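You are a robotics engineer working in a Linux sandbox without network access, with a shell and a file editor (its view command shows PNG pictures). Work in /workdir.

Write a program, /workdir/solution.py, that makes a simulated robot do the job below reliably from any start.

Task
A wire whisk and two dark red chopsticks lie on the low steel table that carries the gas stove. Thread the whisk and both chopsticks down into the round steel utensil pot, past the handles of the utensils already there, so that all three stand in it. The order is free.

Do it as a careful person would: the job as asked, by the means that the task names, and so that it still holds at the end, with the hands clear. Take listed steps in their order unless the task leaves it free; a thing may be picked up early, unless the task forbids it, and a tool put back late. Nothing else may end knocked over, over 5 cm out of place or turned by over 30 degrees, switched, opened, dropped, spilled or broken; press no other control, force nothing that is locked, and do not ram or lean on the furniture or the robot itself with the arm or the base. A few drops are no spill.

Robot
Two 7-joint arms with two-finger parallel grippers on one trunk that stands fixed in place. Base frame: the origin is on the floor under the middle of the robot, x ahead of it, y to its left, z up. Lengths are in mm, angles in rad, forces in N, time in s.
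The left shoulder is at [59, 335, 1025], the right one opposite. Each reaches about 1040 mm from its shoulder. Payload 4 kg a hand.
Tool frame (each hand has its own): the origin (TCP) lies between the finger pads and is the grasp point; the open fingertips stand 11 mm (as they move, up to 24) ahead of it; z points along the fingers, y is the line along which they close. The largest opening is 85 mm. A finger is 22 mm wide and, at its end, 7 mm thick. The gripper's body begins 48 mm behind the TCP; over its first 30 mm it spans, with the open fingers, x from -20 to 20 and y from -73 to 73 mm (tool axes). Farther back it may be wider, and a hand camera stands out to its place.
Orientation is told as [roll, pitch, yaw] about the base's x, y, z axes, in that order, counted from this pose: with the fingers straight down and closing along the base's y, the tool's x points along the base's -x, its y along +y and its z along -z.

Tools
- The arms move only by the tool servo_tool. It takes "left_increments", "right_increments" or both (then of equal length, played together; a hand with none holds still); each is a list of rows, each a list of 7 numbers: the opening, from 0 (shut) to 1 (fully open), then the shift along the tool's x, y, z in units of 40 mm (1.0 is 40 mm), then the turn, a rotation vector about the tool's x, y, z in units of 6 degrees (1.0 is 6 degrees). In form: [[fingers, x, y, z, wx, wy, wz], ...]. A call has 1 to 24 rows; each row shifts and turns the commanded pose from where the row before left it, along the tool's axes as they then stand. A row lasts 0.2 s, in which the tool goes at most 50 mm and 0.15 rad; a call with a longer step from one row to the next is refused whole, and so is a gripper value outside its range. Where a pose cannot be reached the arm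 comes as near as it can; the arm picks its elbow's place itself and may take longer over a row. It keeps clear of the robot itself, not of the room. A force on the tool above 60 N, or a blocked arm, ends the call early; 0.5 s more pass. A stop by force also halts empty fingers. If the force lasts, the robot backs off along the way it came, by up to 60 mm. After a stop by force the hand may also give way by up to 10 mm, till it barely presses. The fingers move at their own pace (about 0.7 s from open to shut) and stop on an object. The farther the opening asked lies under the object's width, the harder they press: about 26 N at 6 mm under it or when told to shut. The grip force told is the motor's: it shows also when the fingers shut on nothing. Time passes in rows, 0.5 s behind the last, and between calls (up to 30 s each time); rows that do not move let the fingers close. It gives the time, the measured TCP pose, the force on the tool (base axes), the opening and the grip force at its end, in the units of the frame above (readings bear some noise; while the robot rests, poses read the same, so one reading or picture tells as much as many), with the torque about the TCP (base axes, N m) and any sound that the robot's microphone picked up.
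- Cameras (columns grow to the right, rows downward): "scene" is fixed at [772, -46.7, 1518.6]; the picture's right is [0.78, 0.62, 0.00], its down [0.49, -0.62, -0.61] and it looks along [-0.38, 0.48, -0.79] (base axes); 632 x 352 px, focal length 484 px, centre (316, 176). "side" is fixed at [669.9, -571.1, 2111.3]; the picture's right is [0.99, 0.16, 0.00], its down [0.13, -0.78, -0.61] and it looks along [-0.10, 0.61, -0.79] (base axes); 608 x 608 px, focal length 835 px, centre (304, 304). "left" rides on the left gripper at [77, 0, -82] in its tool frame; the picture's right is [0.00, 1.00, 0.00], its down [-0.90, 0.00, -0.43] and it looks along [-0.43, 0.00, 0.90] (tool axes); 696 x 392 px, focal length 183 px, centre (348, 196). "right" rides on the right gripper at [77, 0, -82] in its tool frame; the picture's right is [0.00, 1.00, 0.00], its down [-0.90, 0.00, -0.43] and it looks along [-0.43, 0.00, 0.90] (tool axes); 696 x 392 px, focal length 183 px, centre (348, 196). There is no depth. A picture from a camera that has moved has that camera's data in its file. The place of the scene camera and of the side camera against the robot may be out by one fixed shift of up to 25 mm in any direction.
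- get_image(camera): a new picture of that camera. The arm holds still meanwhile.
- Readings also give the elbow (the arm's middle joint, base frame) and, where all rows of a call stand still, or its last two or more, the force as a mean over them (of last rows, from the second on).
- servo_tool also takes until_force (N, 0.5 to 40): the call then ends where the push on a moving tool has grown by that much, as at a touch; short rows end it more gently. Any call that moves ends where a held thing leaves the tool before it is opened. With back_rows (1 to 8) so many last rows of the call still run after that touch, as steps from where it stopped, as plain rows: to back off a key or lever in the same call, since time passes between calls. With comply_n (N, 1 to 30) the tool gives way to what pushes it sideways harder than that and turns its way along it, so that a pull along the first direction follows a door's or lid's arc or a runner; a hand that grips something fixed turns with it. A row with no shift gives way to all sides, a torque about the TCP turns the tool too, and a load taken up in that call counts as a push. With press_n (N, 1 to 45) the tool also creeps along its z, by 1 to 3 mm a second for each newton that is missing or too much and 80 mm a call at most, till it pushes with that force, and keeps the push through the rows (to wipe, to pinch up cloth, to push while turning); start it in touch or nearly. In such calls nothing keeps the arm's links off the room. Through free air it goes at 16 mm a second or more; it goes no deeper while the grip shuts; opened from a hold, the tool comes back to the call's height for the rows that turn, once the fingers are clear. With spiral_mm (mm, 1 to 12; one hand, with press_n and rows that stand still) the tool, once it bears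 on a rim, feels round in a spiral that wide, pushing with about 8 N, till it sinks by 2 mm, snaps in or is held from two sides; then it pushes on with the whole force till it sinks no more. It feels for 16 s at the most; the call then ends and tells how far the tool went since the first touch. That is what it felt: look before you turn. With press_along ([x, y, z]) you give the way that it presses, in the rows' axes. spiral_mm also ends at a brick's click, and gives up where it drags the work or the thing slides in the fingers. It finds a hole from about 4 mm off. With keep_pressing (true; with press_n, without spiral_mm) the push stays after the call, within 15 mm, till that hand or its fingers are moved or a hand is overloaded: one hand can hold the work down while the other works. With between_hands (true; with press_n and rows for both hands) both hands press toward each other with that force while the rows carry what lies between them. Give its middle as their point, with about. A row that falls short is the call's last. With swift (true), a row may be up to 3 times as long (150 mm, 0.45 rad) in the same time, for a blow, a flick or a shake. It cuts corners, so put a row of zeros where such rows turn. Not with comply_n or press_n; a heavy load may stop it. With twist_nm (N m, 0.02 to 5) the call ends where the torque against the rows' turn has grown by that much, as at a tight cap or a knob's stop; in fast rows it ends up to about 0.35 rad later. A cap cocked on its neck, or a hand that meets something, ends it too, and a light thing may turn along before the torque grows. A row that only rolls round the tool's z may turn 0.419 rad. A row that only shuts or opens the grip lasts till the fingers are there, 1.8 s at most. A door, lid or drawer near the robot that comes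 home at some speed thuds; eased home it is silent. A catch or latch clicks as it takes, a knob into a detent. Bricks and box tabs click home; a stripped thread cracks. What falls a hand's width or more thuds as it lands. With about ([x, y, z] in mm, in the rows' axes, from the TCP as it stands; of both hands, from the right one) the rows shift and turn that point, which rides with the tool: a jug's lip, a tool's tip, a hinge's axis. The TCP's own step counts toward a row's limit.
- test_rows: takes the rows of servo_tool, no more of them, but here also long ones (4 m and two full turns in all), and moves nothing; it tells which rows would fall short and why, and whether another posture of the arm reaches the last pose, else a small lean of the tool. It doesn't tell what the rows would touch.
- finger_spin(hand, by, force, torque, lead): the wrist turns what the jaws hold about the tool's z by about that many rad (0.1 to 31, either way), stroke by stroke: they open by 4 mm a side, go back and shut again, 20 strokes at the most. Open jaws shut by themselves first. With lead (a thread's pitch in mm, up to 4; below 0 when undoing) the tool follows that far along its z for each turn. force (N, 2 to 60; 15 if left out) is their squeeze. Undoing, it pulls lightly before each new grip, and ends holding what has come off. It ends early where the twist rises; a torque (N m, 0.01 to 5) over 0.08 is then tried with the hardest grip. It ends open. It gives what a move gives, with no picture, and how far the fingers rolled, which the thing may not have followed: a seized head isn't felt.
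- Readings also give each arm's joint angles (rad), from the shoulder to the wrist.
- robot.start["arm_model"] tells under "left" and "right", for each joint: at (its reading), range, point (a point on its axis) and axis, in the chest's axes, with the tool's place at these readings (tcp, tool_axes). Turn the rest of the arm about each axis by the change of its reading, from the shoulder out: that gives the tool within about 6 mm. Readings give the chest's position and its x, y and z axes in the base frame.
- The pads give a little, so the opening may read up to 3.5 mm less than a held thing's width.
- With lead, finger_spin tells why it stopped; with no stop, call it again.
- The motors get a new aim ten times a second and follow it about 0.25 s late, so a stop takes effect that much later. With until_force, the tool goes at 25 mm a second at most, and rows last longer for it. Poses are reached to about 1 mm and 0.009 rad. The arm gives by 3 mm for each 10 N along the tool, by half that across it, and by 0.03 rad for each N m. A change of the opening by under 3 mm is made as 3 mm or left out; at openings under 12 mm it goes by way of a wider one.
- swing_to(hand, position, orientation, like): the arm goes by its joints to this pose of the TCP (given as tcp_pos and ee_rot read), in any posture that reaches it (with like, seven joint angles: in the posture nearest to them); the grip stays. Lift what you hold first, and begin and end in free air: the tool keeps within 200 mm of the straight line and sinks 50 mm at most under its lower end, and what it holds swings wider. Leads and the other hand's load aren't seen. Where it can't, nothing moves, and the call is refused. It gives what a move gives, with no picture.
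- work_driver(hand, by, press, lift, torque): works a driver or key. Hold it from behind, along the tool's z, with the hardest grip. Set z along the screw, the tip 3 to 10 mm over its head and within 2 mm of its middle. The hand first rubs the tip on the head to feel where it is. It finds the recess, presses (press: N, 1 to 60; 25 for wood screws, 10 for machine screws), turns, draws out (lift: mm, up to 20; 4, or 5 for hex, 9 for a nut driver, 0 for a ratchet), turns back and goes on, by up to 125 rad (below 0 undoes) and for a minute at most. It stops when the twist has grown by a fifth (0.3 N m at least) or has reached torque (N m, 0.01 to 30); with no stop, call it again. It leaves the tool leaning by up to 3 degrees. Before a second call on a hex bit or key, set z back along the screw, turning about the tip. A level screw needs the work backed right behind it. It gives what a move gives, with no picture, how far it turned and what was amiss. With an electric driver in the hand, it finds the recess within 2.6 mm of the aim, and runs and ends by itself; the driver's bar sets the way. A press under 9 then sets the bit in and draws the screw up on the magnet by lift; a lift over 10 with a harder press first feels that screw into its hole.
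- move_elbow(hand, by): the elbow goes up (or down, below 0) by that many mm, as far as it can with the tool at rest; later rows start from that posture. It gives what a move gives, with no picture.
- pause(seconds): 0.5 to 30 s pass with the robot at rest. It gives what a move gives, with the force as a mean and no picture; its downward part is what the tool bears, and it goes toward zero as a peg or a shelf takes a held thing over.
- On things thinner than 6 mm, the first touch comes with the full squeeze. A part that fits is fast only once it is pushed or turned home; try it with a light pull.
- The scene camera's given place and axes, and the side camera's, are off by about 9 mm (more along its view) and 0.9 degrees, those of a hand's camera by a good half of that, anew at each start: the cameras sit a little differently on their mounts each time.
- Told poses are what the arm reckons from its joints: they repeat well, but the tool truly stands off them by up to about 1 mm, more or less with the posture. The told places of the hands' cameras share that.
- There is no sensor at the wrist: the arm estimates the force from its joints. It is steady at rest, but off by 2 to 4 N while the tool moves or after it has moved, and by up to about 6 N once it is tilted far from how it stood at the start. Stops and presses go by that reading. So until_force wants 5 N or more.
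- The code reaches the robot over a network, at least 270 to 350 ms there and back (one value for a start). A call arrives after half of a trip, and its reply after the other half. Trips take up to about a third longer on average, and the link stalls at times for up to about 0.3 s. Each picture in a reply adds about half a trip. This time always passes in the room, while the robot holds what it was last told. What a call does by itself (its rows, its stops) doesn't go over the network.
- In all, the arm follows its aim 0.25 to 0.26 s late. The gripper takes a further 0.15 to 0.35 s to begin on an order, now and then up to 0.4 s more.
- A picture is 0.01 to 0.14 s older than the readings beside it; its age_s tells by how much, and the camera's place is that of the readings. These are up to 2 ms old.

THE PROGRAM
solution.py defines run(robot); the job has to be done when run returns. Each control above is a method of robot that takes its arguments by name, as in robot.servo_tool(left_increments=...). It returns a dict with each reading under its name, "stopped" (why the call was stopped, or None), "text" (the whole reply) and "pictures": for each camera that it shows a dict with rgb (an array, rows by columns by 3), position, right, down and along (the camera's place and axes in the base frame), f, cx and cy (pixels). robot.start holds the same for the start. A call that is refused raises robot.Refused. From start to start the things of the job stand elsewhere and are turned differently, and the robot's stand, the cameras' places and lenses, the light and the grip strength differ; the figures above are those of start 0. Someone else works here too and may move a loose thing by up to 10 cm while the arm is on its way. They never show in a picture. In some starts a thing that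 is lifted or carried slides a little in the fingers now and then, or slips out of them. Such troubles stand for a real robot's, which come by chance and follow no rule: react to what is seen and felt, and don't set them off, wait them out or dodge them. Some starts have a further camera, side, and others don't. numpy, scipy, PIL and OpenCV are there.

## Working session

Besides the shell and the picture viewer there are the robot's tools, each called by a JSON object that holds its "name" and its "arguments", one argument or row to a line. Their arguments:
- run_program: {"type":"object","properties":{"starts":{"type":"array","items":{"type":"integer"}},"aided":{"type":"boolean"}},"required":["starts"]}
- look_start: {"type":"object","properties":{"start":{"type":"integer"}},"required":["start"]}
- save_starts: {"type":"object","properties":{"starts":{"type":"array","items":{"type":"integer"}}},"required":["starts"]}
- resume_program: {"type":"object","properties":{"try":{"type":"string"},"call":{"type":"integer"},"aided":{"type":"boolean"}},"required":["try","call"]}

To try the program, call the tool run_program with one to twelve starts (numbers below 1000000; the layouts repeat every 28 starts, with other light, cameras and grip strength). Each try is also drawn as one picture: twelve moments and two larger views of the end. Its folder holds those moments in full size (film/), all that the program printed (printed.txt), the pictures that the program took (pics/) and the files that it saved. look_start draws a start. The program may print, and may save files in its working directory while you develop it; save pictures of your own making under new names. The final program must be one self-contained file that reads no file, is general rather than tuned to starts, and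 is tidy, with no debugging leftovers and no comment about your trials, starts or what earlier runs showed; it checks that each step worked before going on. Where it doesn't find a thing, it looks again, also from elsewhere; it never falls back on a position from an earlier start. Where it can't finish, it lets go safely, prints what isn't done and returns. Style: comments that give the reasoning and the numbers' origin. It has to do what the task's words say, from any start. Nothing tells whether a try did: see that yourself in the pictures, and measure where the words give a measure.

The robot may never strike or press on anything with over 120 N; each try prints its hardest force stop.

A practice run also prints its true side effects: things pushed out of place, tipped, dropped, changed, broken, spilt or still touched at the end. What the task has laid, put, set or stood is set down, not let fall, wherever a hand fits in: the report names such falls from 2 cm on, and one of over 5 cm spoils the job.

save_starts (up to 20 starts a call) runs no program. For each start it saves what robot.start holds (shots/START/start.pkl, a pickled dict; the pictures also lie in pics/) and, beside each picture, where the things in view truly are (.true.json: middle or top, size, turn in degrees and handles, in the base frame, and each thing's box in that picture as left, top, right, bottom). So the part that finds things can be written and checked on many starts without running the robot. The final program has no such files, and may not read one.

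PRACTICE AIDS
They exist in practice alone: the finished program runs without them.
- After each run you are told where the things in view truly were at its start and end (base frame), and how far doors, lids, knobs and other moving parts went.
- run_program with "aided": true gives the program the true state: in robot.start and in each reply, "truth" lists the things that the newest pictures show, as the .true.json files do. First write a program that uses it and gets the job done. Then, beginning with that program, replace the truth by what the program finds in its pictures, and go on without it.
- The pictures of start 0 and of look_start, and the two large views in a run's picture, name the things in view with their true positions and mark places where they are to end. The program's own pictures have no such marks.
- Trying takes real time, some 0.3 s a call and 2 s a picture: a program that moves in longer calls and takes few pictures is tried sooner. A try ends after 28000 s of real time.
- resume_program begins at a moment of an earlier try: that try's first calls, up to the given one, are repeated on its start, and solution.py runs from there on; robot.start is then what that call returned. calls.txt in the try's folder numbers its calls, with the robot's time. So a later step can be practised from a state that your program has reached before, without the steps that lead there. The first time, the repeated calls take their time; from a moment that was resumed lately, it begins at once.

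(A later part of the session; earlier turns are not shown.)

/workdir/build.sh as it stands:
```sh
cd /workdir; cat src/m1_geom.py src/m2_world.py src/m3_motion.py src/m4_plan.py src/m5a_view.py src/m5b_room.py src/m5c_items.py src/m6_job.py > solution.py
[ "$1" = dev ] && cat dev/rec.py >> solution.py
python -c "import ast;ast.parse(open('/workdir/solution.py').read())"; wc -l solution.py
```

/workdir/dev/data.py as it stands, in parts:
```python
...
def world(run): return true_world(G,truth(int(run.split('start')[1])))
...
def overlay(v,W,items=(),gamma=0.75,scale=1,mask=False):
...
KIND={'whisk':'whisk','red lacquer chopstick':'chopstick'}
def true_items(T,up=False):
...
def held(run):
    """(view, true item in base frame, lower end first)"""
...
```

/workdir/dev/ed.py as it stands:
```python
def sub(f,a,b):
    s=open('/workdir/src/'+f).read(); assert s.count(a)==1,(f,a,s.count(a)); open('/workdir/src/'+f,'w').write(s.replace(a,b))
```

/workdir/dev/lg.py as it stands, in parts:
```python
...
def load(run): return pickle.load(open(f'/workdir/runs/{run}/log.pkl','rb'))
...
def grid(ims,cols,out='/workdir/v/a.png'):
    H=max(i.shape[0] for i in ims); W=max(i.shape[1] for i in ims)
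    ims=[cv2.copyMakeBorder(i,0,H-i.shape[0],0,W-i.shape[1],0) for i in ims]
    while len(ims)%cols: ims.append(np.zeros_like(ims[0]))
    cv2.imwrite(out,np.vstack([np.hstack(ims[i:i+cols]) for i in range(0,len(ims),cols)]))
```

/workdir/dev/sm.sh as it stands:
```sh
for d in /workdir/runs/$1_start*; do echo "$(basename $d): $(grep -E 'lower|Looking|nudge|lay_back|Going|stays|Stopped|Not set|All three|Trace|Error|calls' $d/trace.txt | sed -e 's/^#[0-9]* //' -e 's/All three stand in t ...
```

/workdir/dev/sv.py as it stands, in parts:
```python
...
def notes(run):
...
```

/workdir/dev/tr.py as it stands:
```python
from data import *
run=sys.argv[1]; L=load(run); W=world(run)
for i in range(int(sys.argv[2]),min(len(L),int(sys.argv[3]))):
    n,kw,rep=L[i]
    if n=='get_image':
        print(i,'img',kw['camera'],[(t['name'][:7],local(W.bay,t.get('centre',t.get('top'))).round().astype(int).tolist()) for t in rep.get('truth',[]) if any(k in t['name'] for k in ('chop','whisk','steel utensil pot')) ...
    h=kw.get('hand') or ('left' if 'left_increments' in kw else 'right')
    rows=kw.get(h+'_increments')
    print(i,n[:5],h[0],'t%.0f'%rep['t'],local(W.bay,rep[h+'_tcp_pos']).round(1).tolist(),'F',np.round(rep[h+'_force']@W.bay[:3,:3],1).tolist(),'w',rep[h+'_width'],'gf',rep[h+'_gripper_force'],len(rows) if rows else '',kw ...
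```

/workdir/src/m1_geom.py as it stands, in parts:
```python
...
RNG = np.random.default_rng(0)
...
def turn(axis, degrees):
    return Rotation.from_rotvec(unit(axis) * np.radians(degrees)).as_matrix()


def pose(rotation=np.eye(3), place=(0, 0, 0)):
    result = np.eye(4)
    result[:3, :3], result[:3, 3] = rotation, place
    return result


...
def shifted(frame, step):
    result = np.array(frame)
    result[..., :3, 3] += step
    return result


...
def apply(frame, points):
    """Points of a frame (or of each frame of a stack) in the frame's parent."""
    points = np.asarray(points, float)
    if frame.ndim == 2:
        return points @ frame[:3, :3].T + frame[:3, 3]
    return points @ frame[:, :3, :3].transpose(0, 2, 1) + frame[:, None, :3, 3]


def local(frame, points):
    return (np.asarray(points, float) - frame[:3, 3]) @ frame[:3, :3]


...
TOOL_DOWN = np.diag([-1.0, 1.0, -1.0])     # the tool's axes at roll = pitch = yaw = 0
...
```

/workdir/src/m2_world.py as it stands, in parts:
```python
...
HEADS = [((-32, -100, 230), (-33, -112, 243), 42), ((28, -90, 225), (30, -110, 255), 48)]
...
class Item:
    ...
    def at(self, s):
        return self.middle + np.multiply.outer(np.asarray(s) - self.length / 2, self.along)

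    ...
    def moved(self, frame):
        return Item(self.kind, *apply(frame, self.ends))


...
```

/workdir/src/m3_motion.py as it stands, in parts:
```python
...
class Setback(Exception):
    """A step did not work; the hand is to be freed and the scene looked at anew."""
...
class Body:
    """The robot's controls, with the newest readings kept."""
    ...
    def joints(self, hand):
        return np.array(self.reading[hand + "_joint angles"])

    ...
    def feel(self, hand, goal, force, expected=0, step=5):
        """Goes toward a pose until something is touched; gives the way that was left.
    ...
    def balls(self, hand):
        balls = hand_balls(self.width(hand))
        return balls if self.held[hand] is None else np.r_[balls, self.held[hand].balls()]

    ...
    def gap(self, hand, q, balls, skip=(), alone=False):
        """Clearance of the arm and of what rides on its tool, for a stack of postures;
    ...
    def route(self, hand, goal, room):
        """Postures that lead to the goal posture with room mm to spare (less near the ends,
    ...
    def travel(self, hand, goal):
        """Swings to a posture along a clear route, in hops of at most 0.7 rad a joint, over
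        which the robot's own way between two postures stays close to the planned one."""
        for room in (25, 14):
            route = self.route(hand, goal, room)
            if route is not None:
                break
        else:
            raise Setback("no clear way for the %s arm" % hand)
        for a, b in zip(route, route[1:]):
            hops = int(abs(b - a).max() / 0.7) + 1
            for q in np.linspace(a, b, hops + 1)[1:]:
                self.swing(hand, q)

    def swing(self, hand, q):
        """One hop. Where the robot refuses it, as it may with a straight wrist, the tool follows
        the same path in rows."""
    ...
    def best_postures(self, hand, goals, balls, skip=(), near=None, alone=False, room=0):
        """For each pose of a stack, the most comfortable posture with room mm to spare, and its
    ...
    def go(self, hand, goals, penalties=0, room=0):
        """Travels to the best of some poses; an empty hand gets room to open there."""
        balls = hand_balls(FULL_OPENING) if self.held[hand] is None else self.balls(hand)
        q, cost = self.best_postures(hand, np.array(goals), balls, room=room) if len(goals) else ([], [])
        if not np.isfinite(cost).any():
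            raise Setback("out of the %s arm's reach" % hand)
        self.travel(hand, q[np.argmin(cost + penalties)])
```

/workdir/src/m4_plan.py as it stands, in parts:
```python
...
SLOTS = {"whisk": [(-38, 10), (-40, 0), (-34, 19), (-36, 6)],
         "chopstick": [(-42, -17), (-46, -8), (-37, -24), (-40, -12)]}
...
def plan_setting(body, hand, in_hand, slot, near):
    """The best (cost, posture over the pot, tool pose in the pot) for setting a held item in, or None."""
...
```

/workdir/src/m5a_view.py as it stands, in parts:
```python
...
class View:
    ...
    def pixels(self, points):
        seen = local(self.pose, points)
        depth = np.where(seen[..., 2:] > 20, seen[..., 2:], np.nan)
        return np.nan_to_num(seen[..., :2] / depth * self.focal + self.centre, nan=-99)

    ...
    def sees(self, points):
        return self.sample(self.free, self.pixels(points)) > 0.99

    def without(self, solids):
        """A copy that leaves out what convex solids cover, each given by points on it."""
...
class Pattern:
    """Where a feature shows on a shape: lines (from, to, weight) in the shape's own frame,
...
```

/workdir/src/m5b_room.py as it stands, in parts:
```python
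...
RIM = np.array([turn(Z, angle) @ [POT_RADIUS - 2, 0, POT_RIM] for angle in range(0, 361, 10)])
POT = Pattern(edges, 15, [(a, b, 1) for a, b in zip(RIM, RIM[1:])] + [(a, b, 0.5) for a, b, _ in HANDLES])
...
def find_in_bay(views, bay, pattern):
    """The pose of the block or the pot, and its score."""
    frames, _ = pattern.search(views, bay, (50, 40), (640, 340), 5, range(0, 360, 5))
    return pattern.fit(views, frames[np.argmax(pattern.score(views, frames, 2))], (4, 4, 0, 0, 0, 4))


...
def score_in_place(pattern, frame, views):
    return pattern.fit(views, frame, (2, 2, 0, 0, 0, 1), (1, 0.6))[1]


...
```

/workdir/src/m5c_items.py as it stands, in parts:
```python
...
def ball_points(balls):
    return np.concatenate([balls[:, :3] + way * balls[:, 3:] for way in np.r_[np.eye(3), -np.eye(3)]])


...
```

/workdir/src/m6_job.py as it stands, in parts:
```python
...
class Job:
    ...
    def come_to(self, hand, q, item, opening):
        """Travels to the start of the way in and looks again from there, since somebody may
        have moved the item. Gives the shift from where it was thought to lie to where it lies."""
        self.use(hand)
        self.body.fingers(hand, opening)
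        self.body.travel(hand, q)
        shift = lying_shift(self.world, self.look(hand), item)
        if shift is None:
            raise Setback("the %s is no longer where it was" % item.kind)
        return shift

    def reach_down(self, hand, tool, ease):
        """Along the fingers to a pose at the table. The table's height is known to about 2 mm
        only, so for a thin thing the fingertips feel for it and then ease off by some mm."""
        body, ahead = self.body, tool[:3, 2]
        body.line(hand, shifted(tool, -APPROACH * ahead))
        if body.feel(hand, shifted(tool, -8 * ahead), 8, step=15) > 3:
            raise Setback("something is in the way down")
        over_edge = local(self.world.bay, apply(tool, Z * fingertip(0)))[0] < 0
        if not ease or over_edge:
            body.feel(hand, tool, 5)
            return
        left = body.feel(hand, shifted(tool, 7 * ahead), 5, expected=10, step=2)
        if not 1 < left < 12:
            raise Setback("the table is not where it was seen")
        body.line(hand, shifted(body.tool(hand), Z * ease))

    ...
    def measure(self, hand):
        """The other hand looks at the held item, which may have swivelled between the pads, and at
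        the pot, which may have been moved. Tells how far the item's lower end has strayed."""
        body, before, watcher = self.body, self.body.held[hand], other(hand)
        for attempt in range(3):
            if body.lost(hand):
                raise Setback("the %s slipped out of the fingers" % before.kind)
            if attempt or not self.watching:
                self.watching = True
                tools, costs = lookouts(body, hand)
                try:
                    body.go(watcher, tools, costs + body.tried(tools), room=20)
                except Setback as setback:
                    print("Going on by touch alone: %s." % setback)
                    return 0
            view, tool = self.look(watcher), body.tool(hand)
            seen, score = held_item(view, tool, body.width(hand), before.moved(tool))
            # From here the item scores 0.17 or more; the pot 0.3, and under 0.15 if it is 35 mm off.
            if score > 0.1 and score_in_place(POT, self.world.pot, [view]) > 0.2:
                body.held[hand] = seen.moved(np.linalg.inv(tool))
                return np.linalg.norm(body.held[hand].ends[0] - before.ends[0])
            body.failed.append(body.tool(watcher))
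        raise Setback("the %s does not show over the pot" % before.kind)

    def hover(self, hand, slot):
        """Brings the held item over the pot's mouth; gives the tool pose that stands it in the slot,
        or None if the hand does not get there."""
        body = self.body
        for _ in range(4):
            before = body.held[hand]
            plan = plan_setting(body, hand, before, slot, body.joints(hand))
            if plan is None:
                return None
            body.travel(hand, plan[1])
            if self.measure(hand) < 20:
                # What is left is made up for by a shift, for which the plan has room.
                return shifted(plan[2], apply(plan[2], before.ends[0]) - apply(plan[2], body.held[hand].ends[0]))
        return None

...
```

View /workdir/runs/016_start23/film.png

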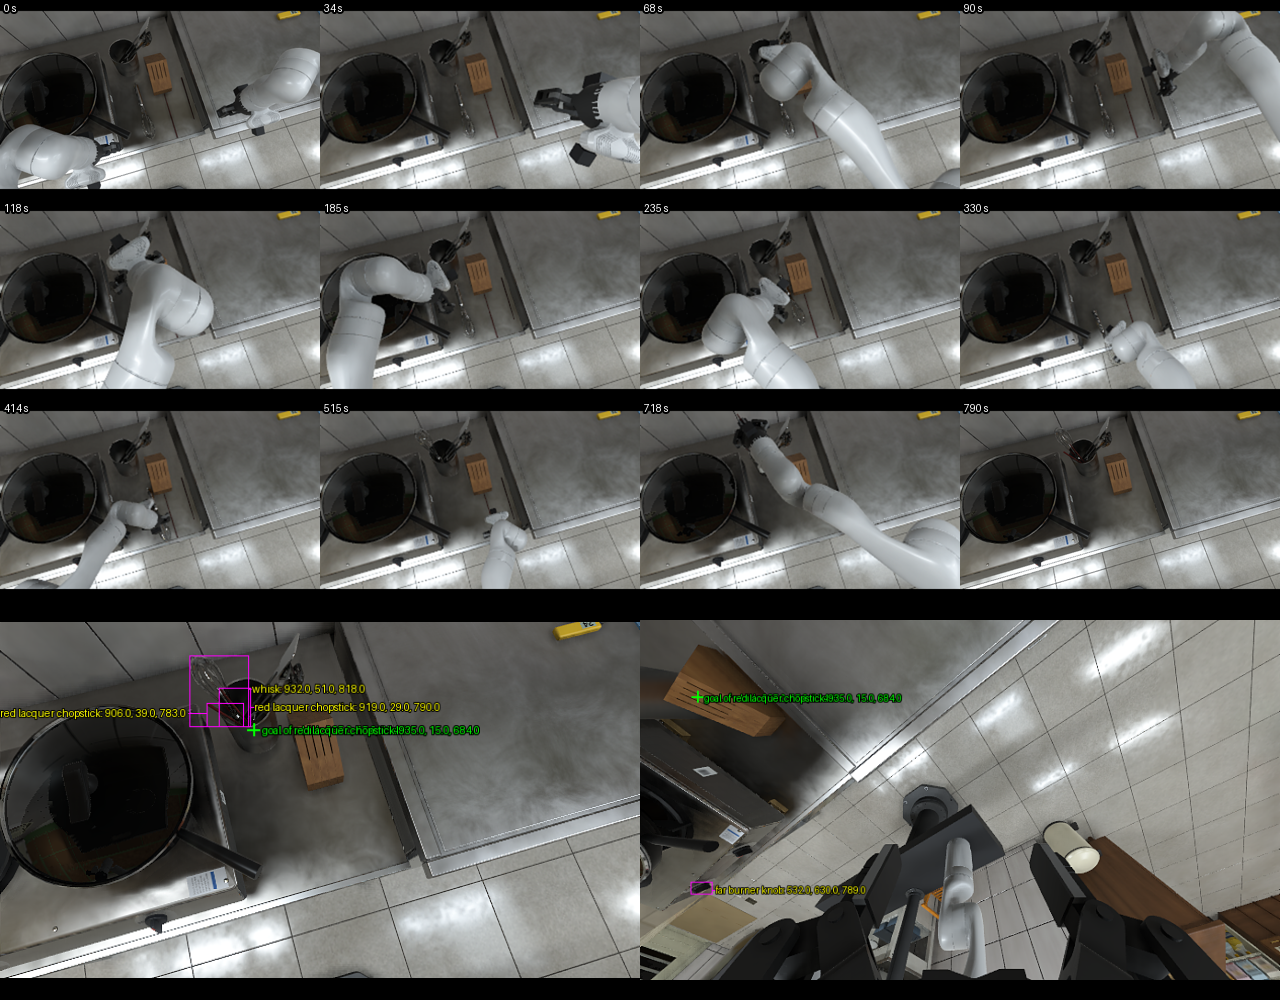

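```bash
cd /workdir && cat runs/016_start21/trace.txt | cut -c1-170; grep -B1 -E "score_in_place 0\.(1|2[0-4])" runs/016_*/trace.txt | cut -c1-150
```

```text
#19 place_furniture True n3 (501.8 -300.6 671.2|0.5) (344.7 135.5 0.0|0.2) (434.0 264.9 0.0|3.2)
#34 place_furniture True n7 (499.2 -302.5 679.9|0.0) (346.4 135.9 0.0|-0.4) (437.1 266.2 0.0|-1.4)
#63 place_furniture True n14 (499.7 -300.8 681.1|-0.1) (345.2 135.4 0.0|-0.3) (435.2 265.8 0.0|-1.5)
#77 score_in_place 0.55
#77 score_in_place 0.51
#77 find_lying n3 ch[[55, 108], [229, 243]] ch[[22, 10], [239, 44]] wh[[29, 316], [317, 287]]
#77 pick wh[[29, 316], [317, 287]] right
#91 lying_shift [1.1, -1.1]
#96 lay_back 
Looking again: no clear way for the right arm.
#118 score_in_place 0.54
#118 score_in_place 0.48
#118 find_lying n3 ch[[57, 107], [230, 243]] ch[[21, 9], [238, 43]] wh[[28, 319], [315, 284]]
#118 pick wh[[28, 319], [315, 284]] right
#122 lying_shift [0.3, 1.7]
#135 held_item p-0.2 y-0.3 tip[190, -1, 10] -> p0.5 y-0.3 tip[190, -1, 12] 0.22 w40.9 foot[-8, 21, 179]
#135 score_in_place 0.41
#138 held_item p0.5 y-0.3 tip[190, -1, 12] -> p-0.7 y-0.3 tip[190, -1, 12] 0.17 w40.9 foot[-10, 21, 130]
#138 score_in_place 0.33
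#141 lower -4.4
#163 score_in_place 0.48
#163 score_in_place 0.46
#163 find_lying n3 ch[[57, 107], [230, 242]] ch[[22, 9], [239, 43]]
#163 pick ch[[57, 107], [230, 242]] right
#167 lying_shift [0.2, -0.2]
#180 held_item p10.0 y-0.2 tip[184, -1, 55] -> p11.0 y-0.2 tip[183, -1, 59] 0.52 w6.1 foot[-19, 4, 179]
#180 score_in_place 0.49
#183 held_item p11.0 y-0.2 tip[183, -1, 59] -> p11.3 y-0.2 tip[183, -1, 60] 0.41 w6.1 foot[-19, 2, 130]
#183 score_in_place 0.41
#186 lower -1.9
#208 score_in_place 0.49
#208 score_in_place 0.47
#208 find_lying n3 ch[[21, 8], [239, 43]]
#208 nudge ch[[21, 8], [239, 43]] right
#213 lying_shift [-0.6, 1.5]
Looking again: the table is not where it was seen.
#230 score_in_place 0.48
#230 score_in_place 0.47
#230 find_lying n3 ch[[22, 8], [239, 43]]
#230 nudge ch[[22, 8], [239, 43]] right
#234 lying_shift None
Looking again: the chopstick is no longer where it was.
#250 score_in_place 0.48
#250 score_in_place 0.47
#250 find_lying n3 ch[[21, 8], [238, 43]]
#250 nudge ch[[21, 8], [238, 43]] right
#255 lying_shift [3.4, 1.9]
Looking again: the table is not where it was seen.
#274 score_in_place 0.49
#274 score_in_place 0.47
#274 find_lying n3 ch[[21, 8], [238, 43]]
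#274 nudge ch[[21, 8], [238, 43]] right
#281 lying_shift [0.0, 0.0]
Looking again: the table is not where it was seen.
#300 score_in_place 0.48
#300 score_in_place 0.46
#300 find_lying n3 ch[[21, 8], [238, 43]]
#300 nudge ch[[21, 8], [238, 43]] right
#305 lying_shift [-0.4, 0.4]
#324 score_in_place 0.49
#324 score_in_place 0.47
#324 find_lying n3 ch[[22, 9], [230, 79]]
#324 pick ch[[22, 9], [230, 79]] right
#332 lying_shift [0.8, 2.2]
#346 held_item p0.3 y-0.3 tip[197, -1, 21] -> p0.1 y-0.3 tip[197, -1, 22] 0.41 w6.1 foot[-21, 3, 179]
#346 score_in_place 0.45
#349 held_item p0.1 y-0.3 tip[197, -1, 22] -> p-1.1 y-0.3 tip[197, -1, 22] 0.30 w6.1 foot[-22, 2, 130]
#349 score_in_place 0.37
#352 lower -3.2
#374 score_in_place 0.44
#374 score_in_place 0.47
#374 find_lying n3 
All three stand in the pot.
calls 378 t 900.6 cpu 89
runs/016_start19/trace.txt-#107 held_item p9.9 y-0.3 tip[197, -1, 43] -> p9.4 y-0.3 tip[198, -1, 41] 0.20 w46.8 foot[-12, 19, 181]
runs/016_start19/trace.txt:#107 score_in_place 0.23
runs/016_start19/trace.txt-#110 held_item p9.4 y-0.3 tip[198, -1, 41] -> p8.2 y-0.3 tip[199, -1, 36] 0.26 w46.8 foot[-14, 18, 131]
runs/016_start19/trace.txt:#110 score_in_place 0.21
--
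runs/016_start20/trace.txt-#105 held_item p14.3 y0.1 tip[183, 1, 58] -> p13.8 y0.1 tip[184, 1, 56] 0.21 w40.3 foot[-11, 19, 129]
runs/016_start20/trace.txt:#105 score_in_place 0.22
--
runs/016_start23/trace.txt-#171 held_item p0.2 y-0.4 tip[199, -1, 10] -> p5.3 y-0.4 tip[198, -1, 27] 0.23 w40.8 foot[7, 25, 179]
runs/016_start23/trace.txt:#171 score_in_place 0.21
runs/016_start23/trace.txt-#174 held_item p5.3 y-0.4 tip[198, -1, 27] -> p7.0 y-0.4 tip[197, -1, 35] 0.32 w40.8 foot[-2, 22, 131]
runs/016_start23/trace.txt:#174 score_in_place 0.20
--
runs/016_start24/trace.txt-#102 held_item p12.7 y0.1 tip[195, 0, 51] -> p14.1 y0.1 tip[194, 0, 56] 0.29 w43.7 foot[-6, 21, 129]
runs/016_start24/trace.txt:#102 score_in_place 0.18
--
runs/016_start25/trace.txt-#99 held_item p12.7 y-0.1 tip[193, -1, 55] -> p12.2 y-0.1 tip[194, -1, 53] 0.35 w43.9 foot[-11, 21, 129]
runs/016_start25/trace.txt:#99 score_in_place 0.15
--
runs/016_start25/trace.txt-#146 held_item p10.0 y0.0 tip[184, 0, 54] -> p10.2 y0.0 tip[184, 0, 55] 0.62 w5.9 foot[-22, 3, 130]
runs/016_start25/trace.txt:#146 score_in_place 0.22
--
runs/016_start27/trace.txt-#204 held_item p19.9 y-0.2 tip[175, -1, 88] -> p21.4 y-0.2 tip[176, -1, 85] 0.60 w5.9 foot[-25, 1, 180]
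runs/016_start27/trace.txt:#204 score_in_place 0.21
runs/016_start27/trace.txt-#207 held_item p21.4 y-0.2 tip[176, -1, 85] -> p22.1 y-0.2 tip[176, -1, 86] 0.61 w5.9 foot[-21, 3, 130]
runs/016_start27/trace.txt:#207 score_in_place 0.24
```

```bash
cd /workdir/dev && python tr.py 016_start21 208 222 | cut -c1-200; python tr.py 016_start21 255 262| cut -c1-200;  python tr.py 016_start21 281 288| cut -c1-200; python tr.py 016_start21 305 314| cut -c1-200; cat > sv4.py <<'E'
from sv import *
ims=[]
for a in sys.argv[1:]:
    run,i=a.split(':')
    for v in notes(run):
        if v.i!=int(i): continue
        S=2
        im=overlay(v,None,scale=S)
        for p in v.pixels(apply(v.note['pot'],POT.points)): cv2.circle(im,tuple((p*S+.5).round().astype(int).tolist()),1,(0,255,255),-1)
        for s in (0,60,120,180): cv2.circle(im,tuple((v.pixels(v.got.at(s))*2+.5).round().astype(int).tolist()),2,(0,255,0),-1)
        c=(v.pixels(apply(v.note['pot'],Z*200))*S).round().astype(int); im=cv2.copyMakeBorder(im,300,300,300,300,0)[c[1]+100:c[1]+500,c[0]+120:c[0]+480]
        cv2.putText(im,a[4:],(2,15),0,.5,(0,0,255)); ims.append(im)
grid(ims,4)
E
python sv4.py 016_start19:110 016_start20:105 016_start23:174 016_start24:102 016_start25:99 016_start25:146 016_start27:204 016_start21:138
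```

```text
208 img right [('whisk', [433, 298, 138]), ('red lac', [132, 26, 3]), ('red lac', [413, 282, 105]), ('steel u', [435, 265, 75])]
209 servo r t512 [189.6, 32.1, 228.7] F [-0.4, 0.5, 0.5] w 0.0 gf 26.5 5   
210 swing r t515 [201.0, 30.6, 162.9] F [1.3, -0.5, -0.9] w 0.0 gf 26.8    
211 swing r t517 [170.3, 38.7, 150.0] F [1.0, 1.0, -0.7] w 0.0 gf 27.1    
212 swing r t520 [173.6, 70.0, 95.9] F [1.2, 0.4, -1.3] w 0.0 gf 26.2    
213 img right [('whisk', [433, 298, 138]), ('red lac', [132, 26, 3]), ('red lac', [413, 282, 105]), ('steel u', [435, 265, 75])]
214 servo r t521 [171.9, 70.4, 96.4] F [0.6, 0.7, -1.9] w 0.0 gf 26.4 1   
215 servo r t525 [214.3, 34.5, 35.3] F [-0.3, 0.2, 0.2] w 0.0 gf 27.1 6 8  
216 servo r t528 [221.4, 28.6, 25.0] F [-0.4, 1.4, -0.3] w 0.0 gf 26.6 8 5  
217 servo r t530 [162.1, 80.8, 112.6] F [0.5, 0.1, -1.9] w 0.0 gf 25.9 8   
218 swing r t533 [206.0, 103.5, 178.0] F [-0.1, 0.6, -1.3] w 0.0 gf 26.2    
219 swing r t535 [207.9, 171.7, 227.1] F [1.1, 0.0, -0.8] w 0.0 gf 27.1    
220 swing r t538 [179.8, 281.0, 278.2] F [1.5, 0.7, -0.1] w 0.0 gf 26.6    
221 servo r t541 [179.8, 280.8, 278.0] F [1.5, 0.7, 0.0] w 85.1 gf 0.1 5   
255 img right [('whisk', [433, 298, 138]), ('red lac', [132, 26, 3]), ('red lac', [413, 282, 105]), ('steel u', [435, 265, 75])]
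256 servo r t622 [176.9, 76.2, 95.8] F [0.6, 2.1, -0.1] w 0.0 gf 20.1 1   
257 servo r t626 [218.0, 38.8, 35.9] F [0.1, 2.0, -1.6] w 0.0 gf 20.2 6 8  
258 servo r t628 [224.0, 33.0, 24.9] F [-0.9, -0.2, -0.3] w 0.0 gf 20.2 8 5  
259 servo r t631 [165.0, 86.6, 112.0] F [0.6, 1.2, -1.0] w 0.0 gf 20.6 8   
260 swing r t634 [192.1, 85.5, 151.9] F [1.1, 2.3, -1.8] w 0.0 gf 20.3    
261 swing r t637 [202.5, 103.8, 185.7] F [0.5, 0.9, -1.6] w 0.0 gf 20.3    
281 img right [('whisk', [433, 298, 138]), ('red lac', [132, 26, 3]), ('red lac', [413, 282, 105]), ('steel u', [435, 265, 75])]
282 servo r t684 [176.0, 73.5, 96.1] F [0.2, 3.4, -2.4] w 0.0 gf 25.5 1   
283 servo r t688 [217.3, 37.4, 35.4] F [1.6, 0.9, -0.9] w 0.0 gf 25.5 6 8  
284 servo r t691 [224.7, 30.8, 24.8] F [-1.2, 2.5, 0.8] w 0.0 gf 25.6 8 5 stopped in row 8 (right hand): the force on the tool changed 
285 servo r t693 [165.3, 84.1, 112.9] F [0.1, 1.1, -1.7] w 0.0 gf 24.8 8   
286 swing r t696 [207.9, 165.7, 198.7] F [-0.4, -1.0, -1.2] w 0.0 gf 25.8    
287 swing r t698 [180.1, 280.6, 278.5] F [-1.3, 1.8, -2.0] w 0.0 gf 25.4    
305 img right [('whisk', [433, 298, 138]), ('red lac', [132, 26, 3]), ('red lac', [413, 282, 105]), ('steel u', [435, 265, 75])]
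306 servo r t739 [175.4, 54.0, 103.7] F [1.4, 0.0, -3.3] w 0.0 gf 27.0 1   
307 servo r t743 [215.1, 30.0, 37.0] F [0.0, 0.9, 0.3] w 0.0 gf 26.6 6 8  
308 servo r t745 [223.5, 25.2, 25.1] F [-1.3, -0.2, 2.3] w 0.0 gf 26.4 8 5  
309 servo r t746 [222.8, 24.7, 25.2] F [-1.1, 1.0, -0.2] w 0.0 gf 26.2 1   
310 servo r t749 [215.9, 66.7, 25.5] F [-0.9, -1.2, -1.6] w 0.0 gf 27.2 11 8  
311 servo r t751 [169.6, 95.8, 103.9] F [0.1, 0.7, -0.6] w 0.0 gf 27.0 7   
312 swing r t754 [208.2, 115.8, 150.6] F [1.0, -0.8, -1.9] w 0.0 gf 26.5    
313 swing r t757 [220.3, 157.0, 193.4] F [0.1, 0.7, -1.7] w 0.0 gf 26.9    
```

View /workdir/v/a.png

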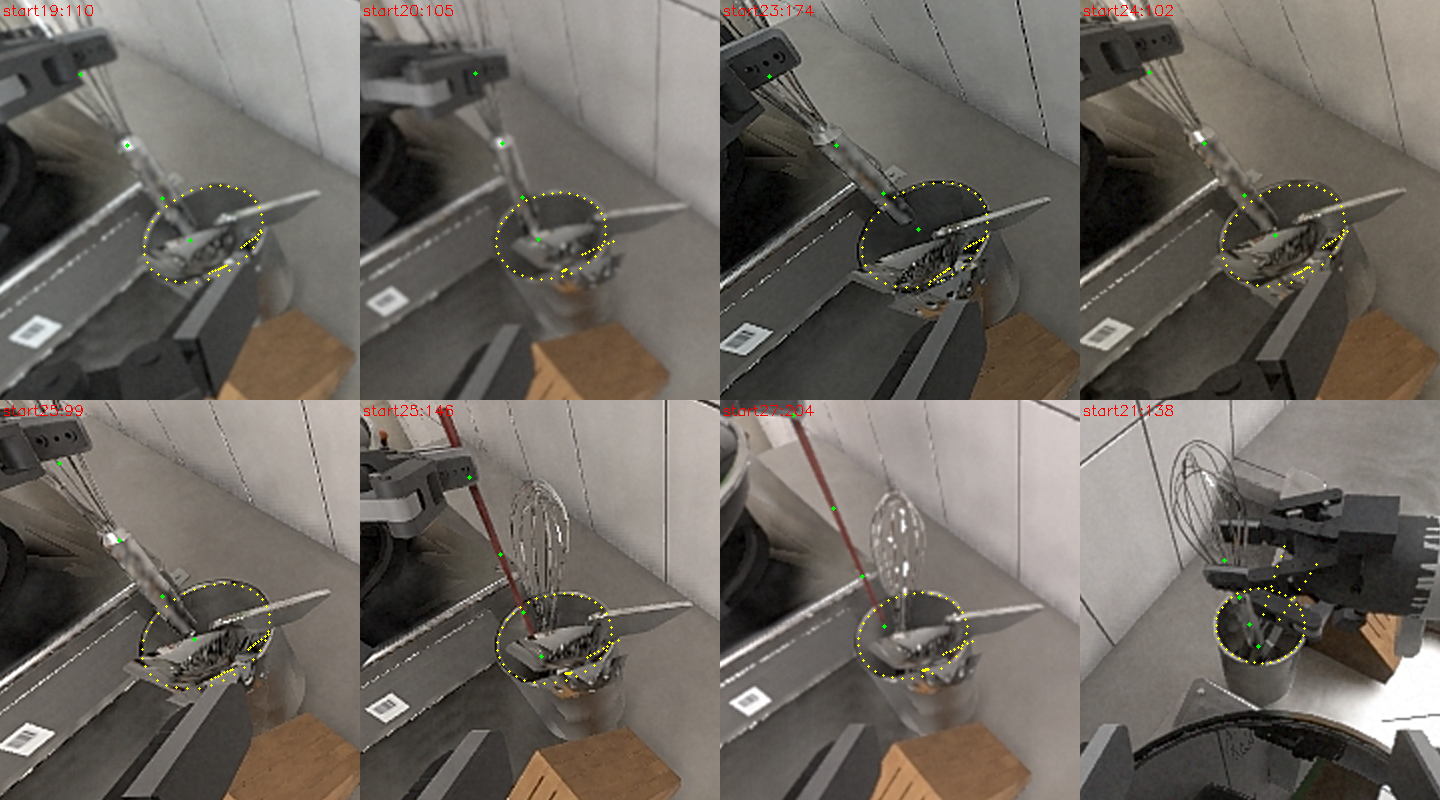

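```bash
cd /workdir/dev && cat > sv5.py <<'E'
from sv import *
import time
for run in sys.argv[1:]:
    W=world(run); out=[]
    for v in notes(run)[::2]:
        pot=v.note['pot']; t0=time.process_time()
        f,s=find_in_bay([v],W.bay,POT)
        out.append('%.0f %.2f/%.2f'%(np.linalg.norm((f-pot)[:3,3]),s,score_in_place(POT,pot,[v])))
    print(run,' | '.join(out),'%.1fs'%(time.process_time()-t0))
E
python sv5.py 016_start1{6,8,9} 016_start2{0,1,2,3,4,5,6,7}; python tr.py 016_start21 91 103 | cut -c1-150
```

```text
016_start16 3 0.45/0.45 | 1 0.47/0.47 | 2 0.51/0.51 0.2s
016_start18 2 0.38/0.34 | 2 0.47/0.48 | 3 0.43/0.42 0.2s
016_start19 124 0.28/0.25 | 124 0.31/0.21 | 3 0.30/0.26 | 3 0.41/0.39 0.2s
016_start20 3 0.36/0.30 | 3 0.29/0.24 | 2 0.45/0.46 0.1s
016_start21 2 0.43/0.41 | 2 0.49/0.49 | 1 0.46/0.46 0.2s
016_start22 1 0.44/0.41 | 1 0.43/0.43 | 3 0.49/0.48 0.1s
016_start23 126 0.31/0.21 | 3 0.31/0.29 | 2 0.30/0.28 | 2 0.41/0.40 0.2s
016_start24 3 0.26/0.25 | 2 0.30/0.26 | 138 0.30/0.25 | 280 0.25/0.25 0.2s
016_start25 2 0.25/0.25 | 268 0.27/0.29 | 277 0.26/0.22 | 2 0.43/0.41 0.2s
016_start26 2 0.44/0.39 | 1 0.42/0.42 | 2 0.37/0.34 | 2 0.39/0.38 0.2s
016_start27 3 0.35/0.32 | 277 0.25/0.21 | 2 0.48/0.48 0.2s
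91 img right [('whisk', [175, 303, 27]), ('red lac', [132, 26, 3]), ('red lac', [142, 174, 3]), ('steel u', [435, 265, 75])]
92 servo r t231 [217.3, 263.5, 118.7] F [0.2, -1.0, -0.6] w 62.3 gf 0.0 1   
93 servo r t236 [225.0, 290.4, 41.8] F [-0.3, -1.7, -0.4] w 62.3 gf 0.0 6 8  
94 servo r t237 [226.1, 291.8, 32.2] F [-0.6, -0.5, 1.0] w 62.3 gf 0.0 2 5  
95 servo r t239 [225.9, 291.7, 33.0] F [-0.5, -0.5, 0.9] w 44.5 gf 32.6 5   
96 servo r t241 [226.8, 291.7, 122.8] F [-0.5, -2.7, -1.3] w 44.5 gf 32.4 7   
97 swing r t257 [232.3, 257.6, 102.3] F [1.5, -1.9, -0.6] w 44.5 gf 32.7    
98 swing r t258 [231.6, 258.8, 88.4] F [0.4, -0.1, -0.8] w 44.5 gf 32.6    
99 swing r t259 [226.1, 290.8, 83.5] F [-1.1, -0.5, -2.1] w 44.5 gf 32.5    
100 servo r t262 [225.6, 293.4, 32.8] F [0.7, -0.3, 1.9] w 44.5 gf 32.4 11 8  
101 servo r t264 [225.6, 293.4, 32.8] F [0.4, -0.1, 0.7] w 61.9 gf 0.0 5   
102 servo r t266 [215.6, 265.8, 117.3] F [0.5, -0.1, -1.2] w 61.9 gf 0.0 6   
```

```bash
cd /workdir/dev && cat > sv6.py <<'E'
from sv import *
RP=Pattern(edges,15,[(a,b,1) for a,b in zip(RIM,RIM[1:])])
def sc(v,pot):
    w=v.without([apply(pot,ball_points(np.array([(*a,r),(*b,r)]))) for a,b,r in HEADS])
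    sh=w.sees(apply(pot,RP.points)).mean()
    return score_in_place(POT,pot,[v]), score_in_place(RP,pot,[v]), score_in_place(RP,pot,[w])/max(sh,.3), sh
A=[];B=[]
for run in sys.argv[1:]:
    for v in notes(run):
        pot=v.note['pot']; A.append(sc(v,pot))
        for k in range(3): B.append(sc(v,shifted(pot,turn(Z,RNG.uniform(0,360))@[RNG.uniform(30,100),0,0])))
A=np.array(A);B=np.array(B)
print(np.percentile(A,[0,3,10,50],axis=0).round(2)); print(np.percentile(B,[50,90,97,100],axis=0).round(2))
E
python sv6.py 016_start1{6,8,9} 016_start2{0,1,2,3,4,5,6,7}
```

```text
[[0.15 0.17 0.27 0.39]
 [0.2  0.21 0.32 0.42]
 [0.22 0.26 0.34 0.44]
 [0.34 0.41 0.45 1.  ]]
[[0.03 0.04 0.03 1.  ]
 [0.1  0.12 0.17 1.  ]
 [0.13 0.16 0.31 1.  ]
 [0.16 0.22 0.43 1.  ]]
```

```bash
cd /workdir/dev && cat > rt.py <<'E'
from data import *
import time
run='016_start21'; L=load(run); W=world(run)
class R: start=L[0][2]; Refused=Exception
b=Body(R); b.world=W; b.reading=L[96][2]; h='right'
T=true_items(L[91][2]['truth']); wh=[t for t in T if t.kind=='whisk'][0]; W.lying=[t for t in T if t is not wh]; W.doubt=0
g=pose(Rotation.from_euler('xyz',L[95][2][h+'_ee_rot']).as_matrix()@TOOL_DOWN,L[95][2][h+'_tcp_pos'])
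b.held[h]=wh.moved(np.linalg.inv(g)); print(b.held[h].ends.round(), b.joints(h), b.joints('left'))
for k in range(4):
    p=plan_setting(b,h,b.held[h],SLOTS['whisk'][0],b.joints(h))
    print(round(p[0],2),p[1].round(2), b.gap(h,np.array([b.joints(h),p[1]]),b.balls(h)).round(), b.gap(h,np.array([b.joints(h),p[1]]),b.balls(h),alone=True).round())
    for room in (25,14):
        t0=time.time(); r=b.route(h,p[1],room); print(room,r is not None,'%.1f'%(time.time()-t0))
E
python rt.py
```

```text
[[198.   4.  11.]
 [-92.   1.  11.]] [ 0.553  1.164  0.628  0.826  2.224 -1.166 -0.079] [-0.353  0.18   0.356  1.189 -0.063  1.782  0.08 ]
0.31 [ 0.04  1.19 -0.93  1.04 -0.44 -0.53 -1.81] [30. 26.] [30. 26.]
25 False 6.9
14 False 5.8
0.19 [ 0.16  1.08 -0.54  1.05 -0.38 -0.44 -2.23] [30. 26.] [30. 26.]
25 True 0.5
14 False 5.9
0.41 [ 0.69  1.09  0.74  1.08  0.31 -0.4   2.33] [30. 26.] [30. 26.]
25 True 0.7
14 True 2.5
0.17 [ 0.11  1.12 -0.7   1.05 -0.41 -0.47 -2.05] [30. 26.] [30. 26.]
25 False 6.6
14 False 6.9
```

```bash
cd /workdir/dev && cat > sl3.py <<'E'
from data import *
for run in sys.argv[1:]:
    L=load(run); W=world(run); hold={}
    for i,(n,kw,rep) in enumerate(L):
        if 'left_tcp_pos' not in rep or n in('start','get_image'): continue
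        h=kw.get('hand') or ('left' if 'left_increments' in kw else 'right')
        w=rep[h+'_width']; gf=rep[h+'_gripper_force']
        if gf>5 and w>3: hold.setdefault(h,[]).append((i,w,local(W.bay,rep[h+'_tcp_pos']).round().astype(int).tolist(),rep['t'],gf))
        elif h in hold:
            H=hold.pop(h)
            if w<2:
                nxt=[t for x in L[i:i+25] if x[0]=='get_image' for t in x[2].get('truth',[]) if KIND.get(t['name'])==('whisk' if H[0][1]>20 else 'chopstick')]
                print(run,i,h[0],'w',[x[1] for x in H],'gf',H[0][4],H[0][2],'->',H[-1][2],local(W.bay,rep[h+'_tcp_pos']).round().astype(int).tolist(),'dt %.0f'%(rep['t']-H[0][3]),sorted({tuple(local(W.bay,t['centre']).round(-1).astype(int).tolist()) for t in nxt}))
E
python sl3.py 014_start{0,14,15} 015_start{0,14,15,17} 016_start{16,23,27}
```

```text
015_start0 155 l w [43.5] gf 25.8 [66, 176, 33] -> [66, 176, 33] [82, 197, 110] dt 2 [(80, 130, 20)]
016_start16 143 r w [6.1, 6.1] gf 26.4 [48, 133, 27] -> [49, 133, 117] [156, 243, 172] dt 5 [(140, 190, 0), (160, 40, 0)]
016_start23 137 r w [48.1, 47.6] gf 26.4 [9, 264, 35] -> [9, 265, 125] [157, 167, 227] dt 9 [(150, 180, 20)]
016_start27 93 r w [41.1] gf 42.6 [218, 230, 33] -> [218, 230, 33] [218, 230, 88] dt 2 [(180, 240, 30)]
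016_start27 166 r w [5.9] gf 41.6 [48, 131, 26] -> [48, 131, 26] [47, 131, 102] dt 2 [(120, 130, 10), (250, 50, 0)]
```

```bash
cd /workdir/dev && cat > e3.py <<'E'
from ed import sub
sub('m6_job.py','''        left = body.feel(hand, shifted(tool, 7 * ahead), 5, expected=10, step=2)
        if not 1 < left < 12:
''','''        slant = -1 / ahead[2]       # mm along the fingers for each mm of height
        left = body.feel(hand, shifted(tool, 8 * slant * ahead), 5, expected=10 * slant, step=2)
        if not 0.7 < left / slant < 12:
''')
sub('m6_job.py','''            # From here the item scores 0.17 or more; the pot 0.3, and under 0.15 if it is 35 mm off.
            if score > 0.1 and score_in_place(POT, self.world.pot, [view]) > 0.2:''','''            # From a lookout both score 0.15 at the least; a pot that is 30 mm off scores about 0.05.
            if min(score, score_in_place(POT, self.world.pot, [view])) > 0.12:''')
sub('m3_motion.py','''        which the robot's own way between two postures stays close to the planned one."""
        for room in (25, 14):
            route = self.route(hand, goal, room)
            if route is not None:
                break
        else:
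            raise Setback("no clear way for the %s arm" % hand)
        for a, b in zip(route, route[1:]):
            hops = int(abs(b - a).max() / 0.7) + 1
            for q in np.linspace(a, b, hops + 1)[1:]:
                self.swing(hand, q)
''','''        which the robot's own way between two postures stays close to the planned one.
        Tells whether there was such a route."""
        for room in (25, 14):
            route = self.route(hand, goal, room)
            if route is not None:
                break
        else:
            return False
        for a, b in zip(route, route[1:]):
            hops = int(abs(b - a).max() / 0.7) + 1
            for q in np.linspace(a, b, hops + 1)[1:]:
                self.swing(hand, q)
        return True
''')
sub('m3_motion.py','''        q, cost = self.best_postures(hand, np.array(goals), balls, room=room) if len(goals) else ([], [])
        if not np.isfinite(cost).any():
            raise Setback("out of the %s arm's reach" % hand)
        self.travel(hand, q[np.argmin(cost + penalties)])
''','''        if len(goals):
            q, cost = self.best_postures(hand, np.array(goals), balls, room=room)
            if any(np.isfinite(cost[i]) and self.travel(hand, q[i]) for i in np.argsort(cost + penalties)[:3]):
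                return
        raise Setback("the %s arm has no clear way there" % hand)
''')
sub('m6_job.py','''        self.body.travel(hand, q)
        shift =''','''        if not self.body.travel(hand, q):
            raise Setback("the %s arm has no clear way to the %s" % (hand, item.kind))
        shift =''')
sub('m6_job.py','''            body.travel(hand, plan[1])
            if self.measure(hand) < 20:''','''            if body.travel(hand, plan[1]) and self.measure(hand) < 20:''')
E
python e3.py; cd ..; sh build.sh dev; sed -i 's/^_wrap(.lay_back.*/&\n_tr=Body.travel\ndef _t(s,h,q):\n    r=_tr(s,h,q)\n    if not r: print(_n(),"NOROUTE",h)\n    return r\nBody.travel=_t/' dev/rec.py; sh build.sh dev; sed -i "s/lower|/lower|NOROUTE|/" dev/sm.sh
```

```text
1555 solution.py
1561 solution.py
```

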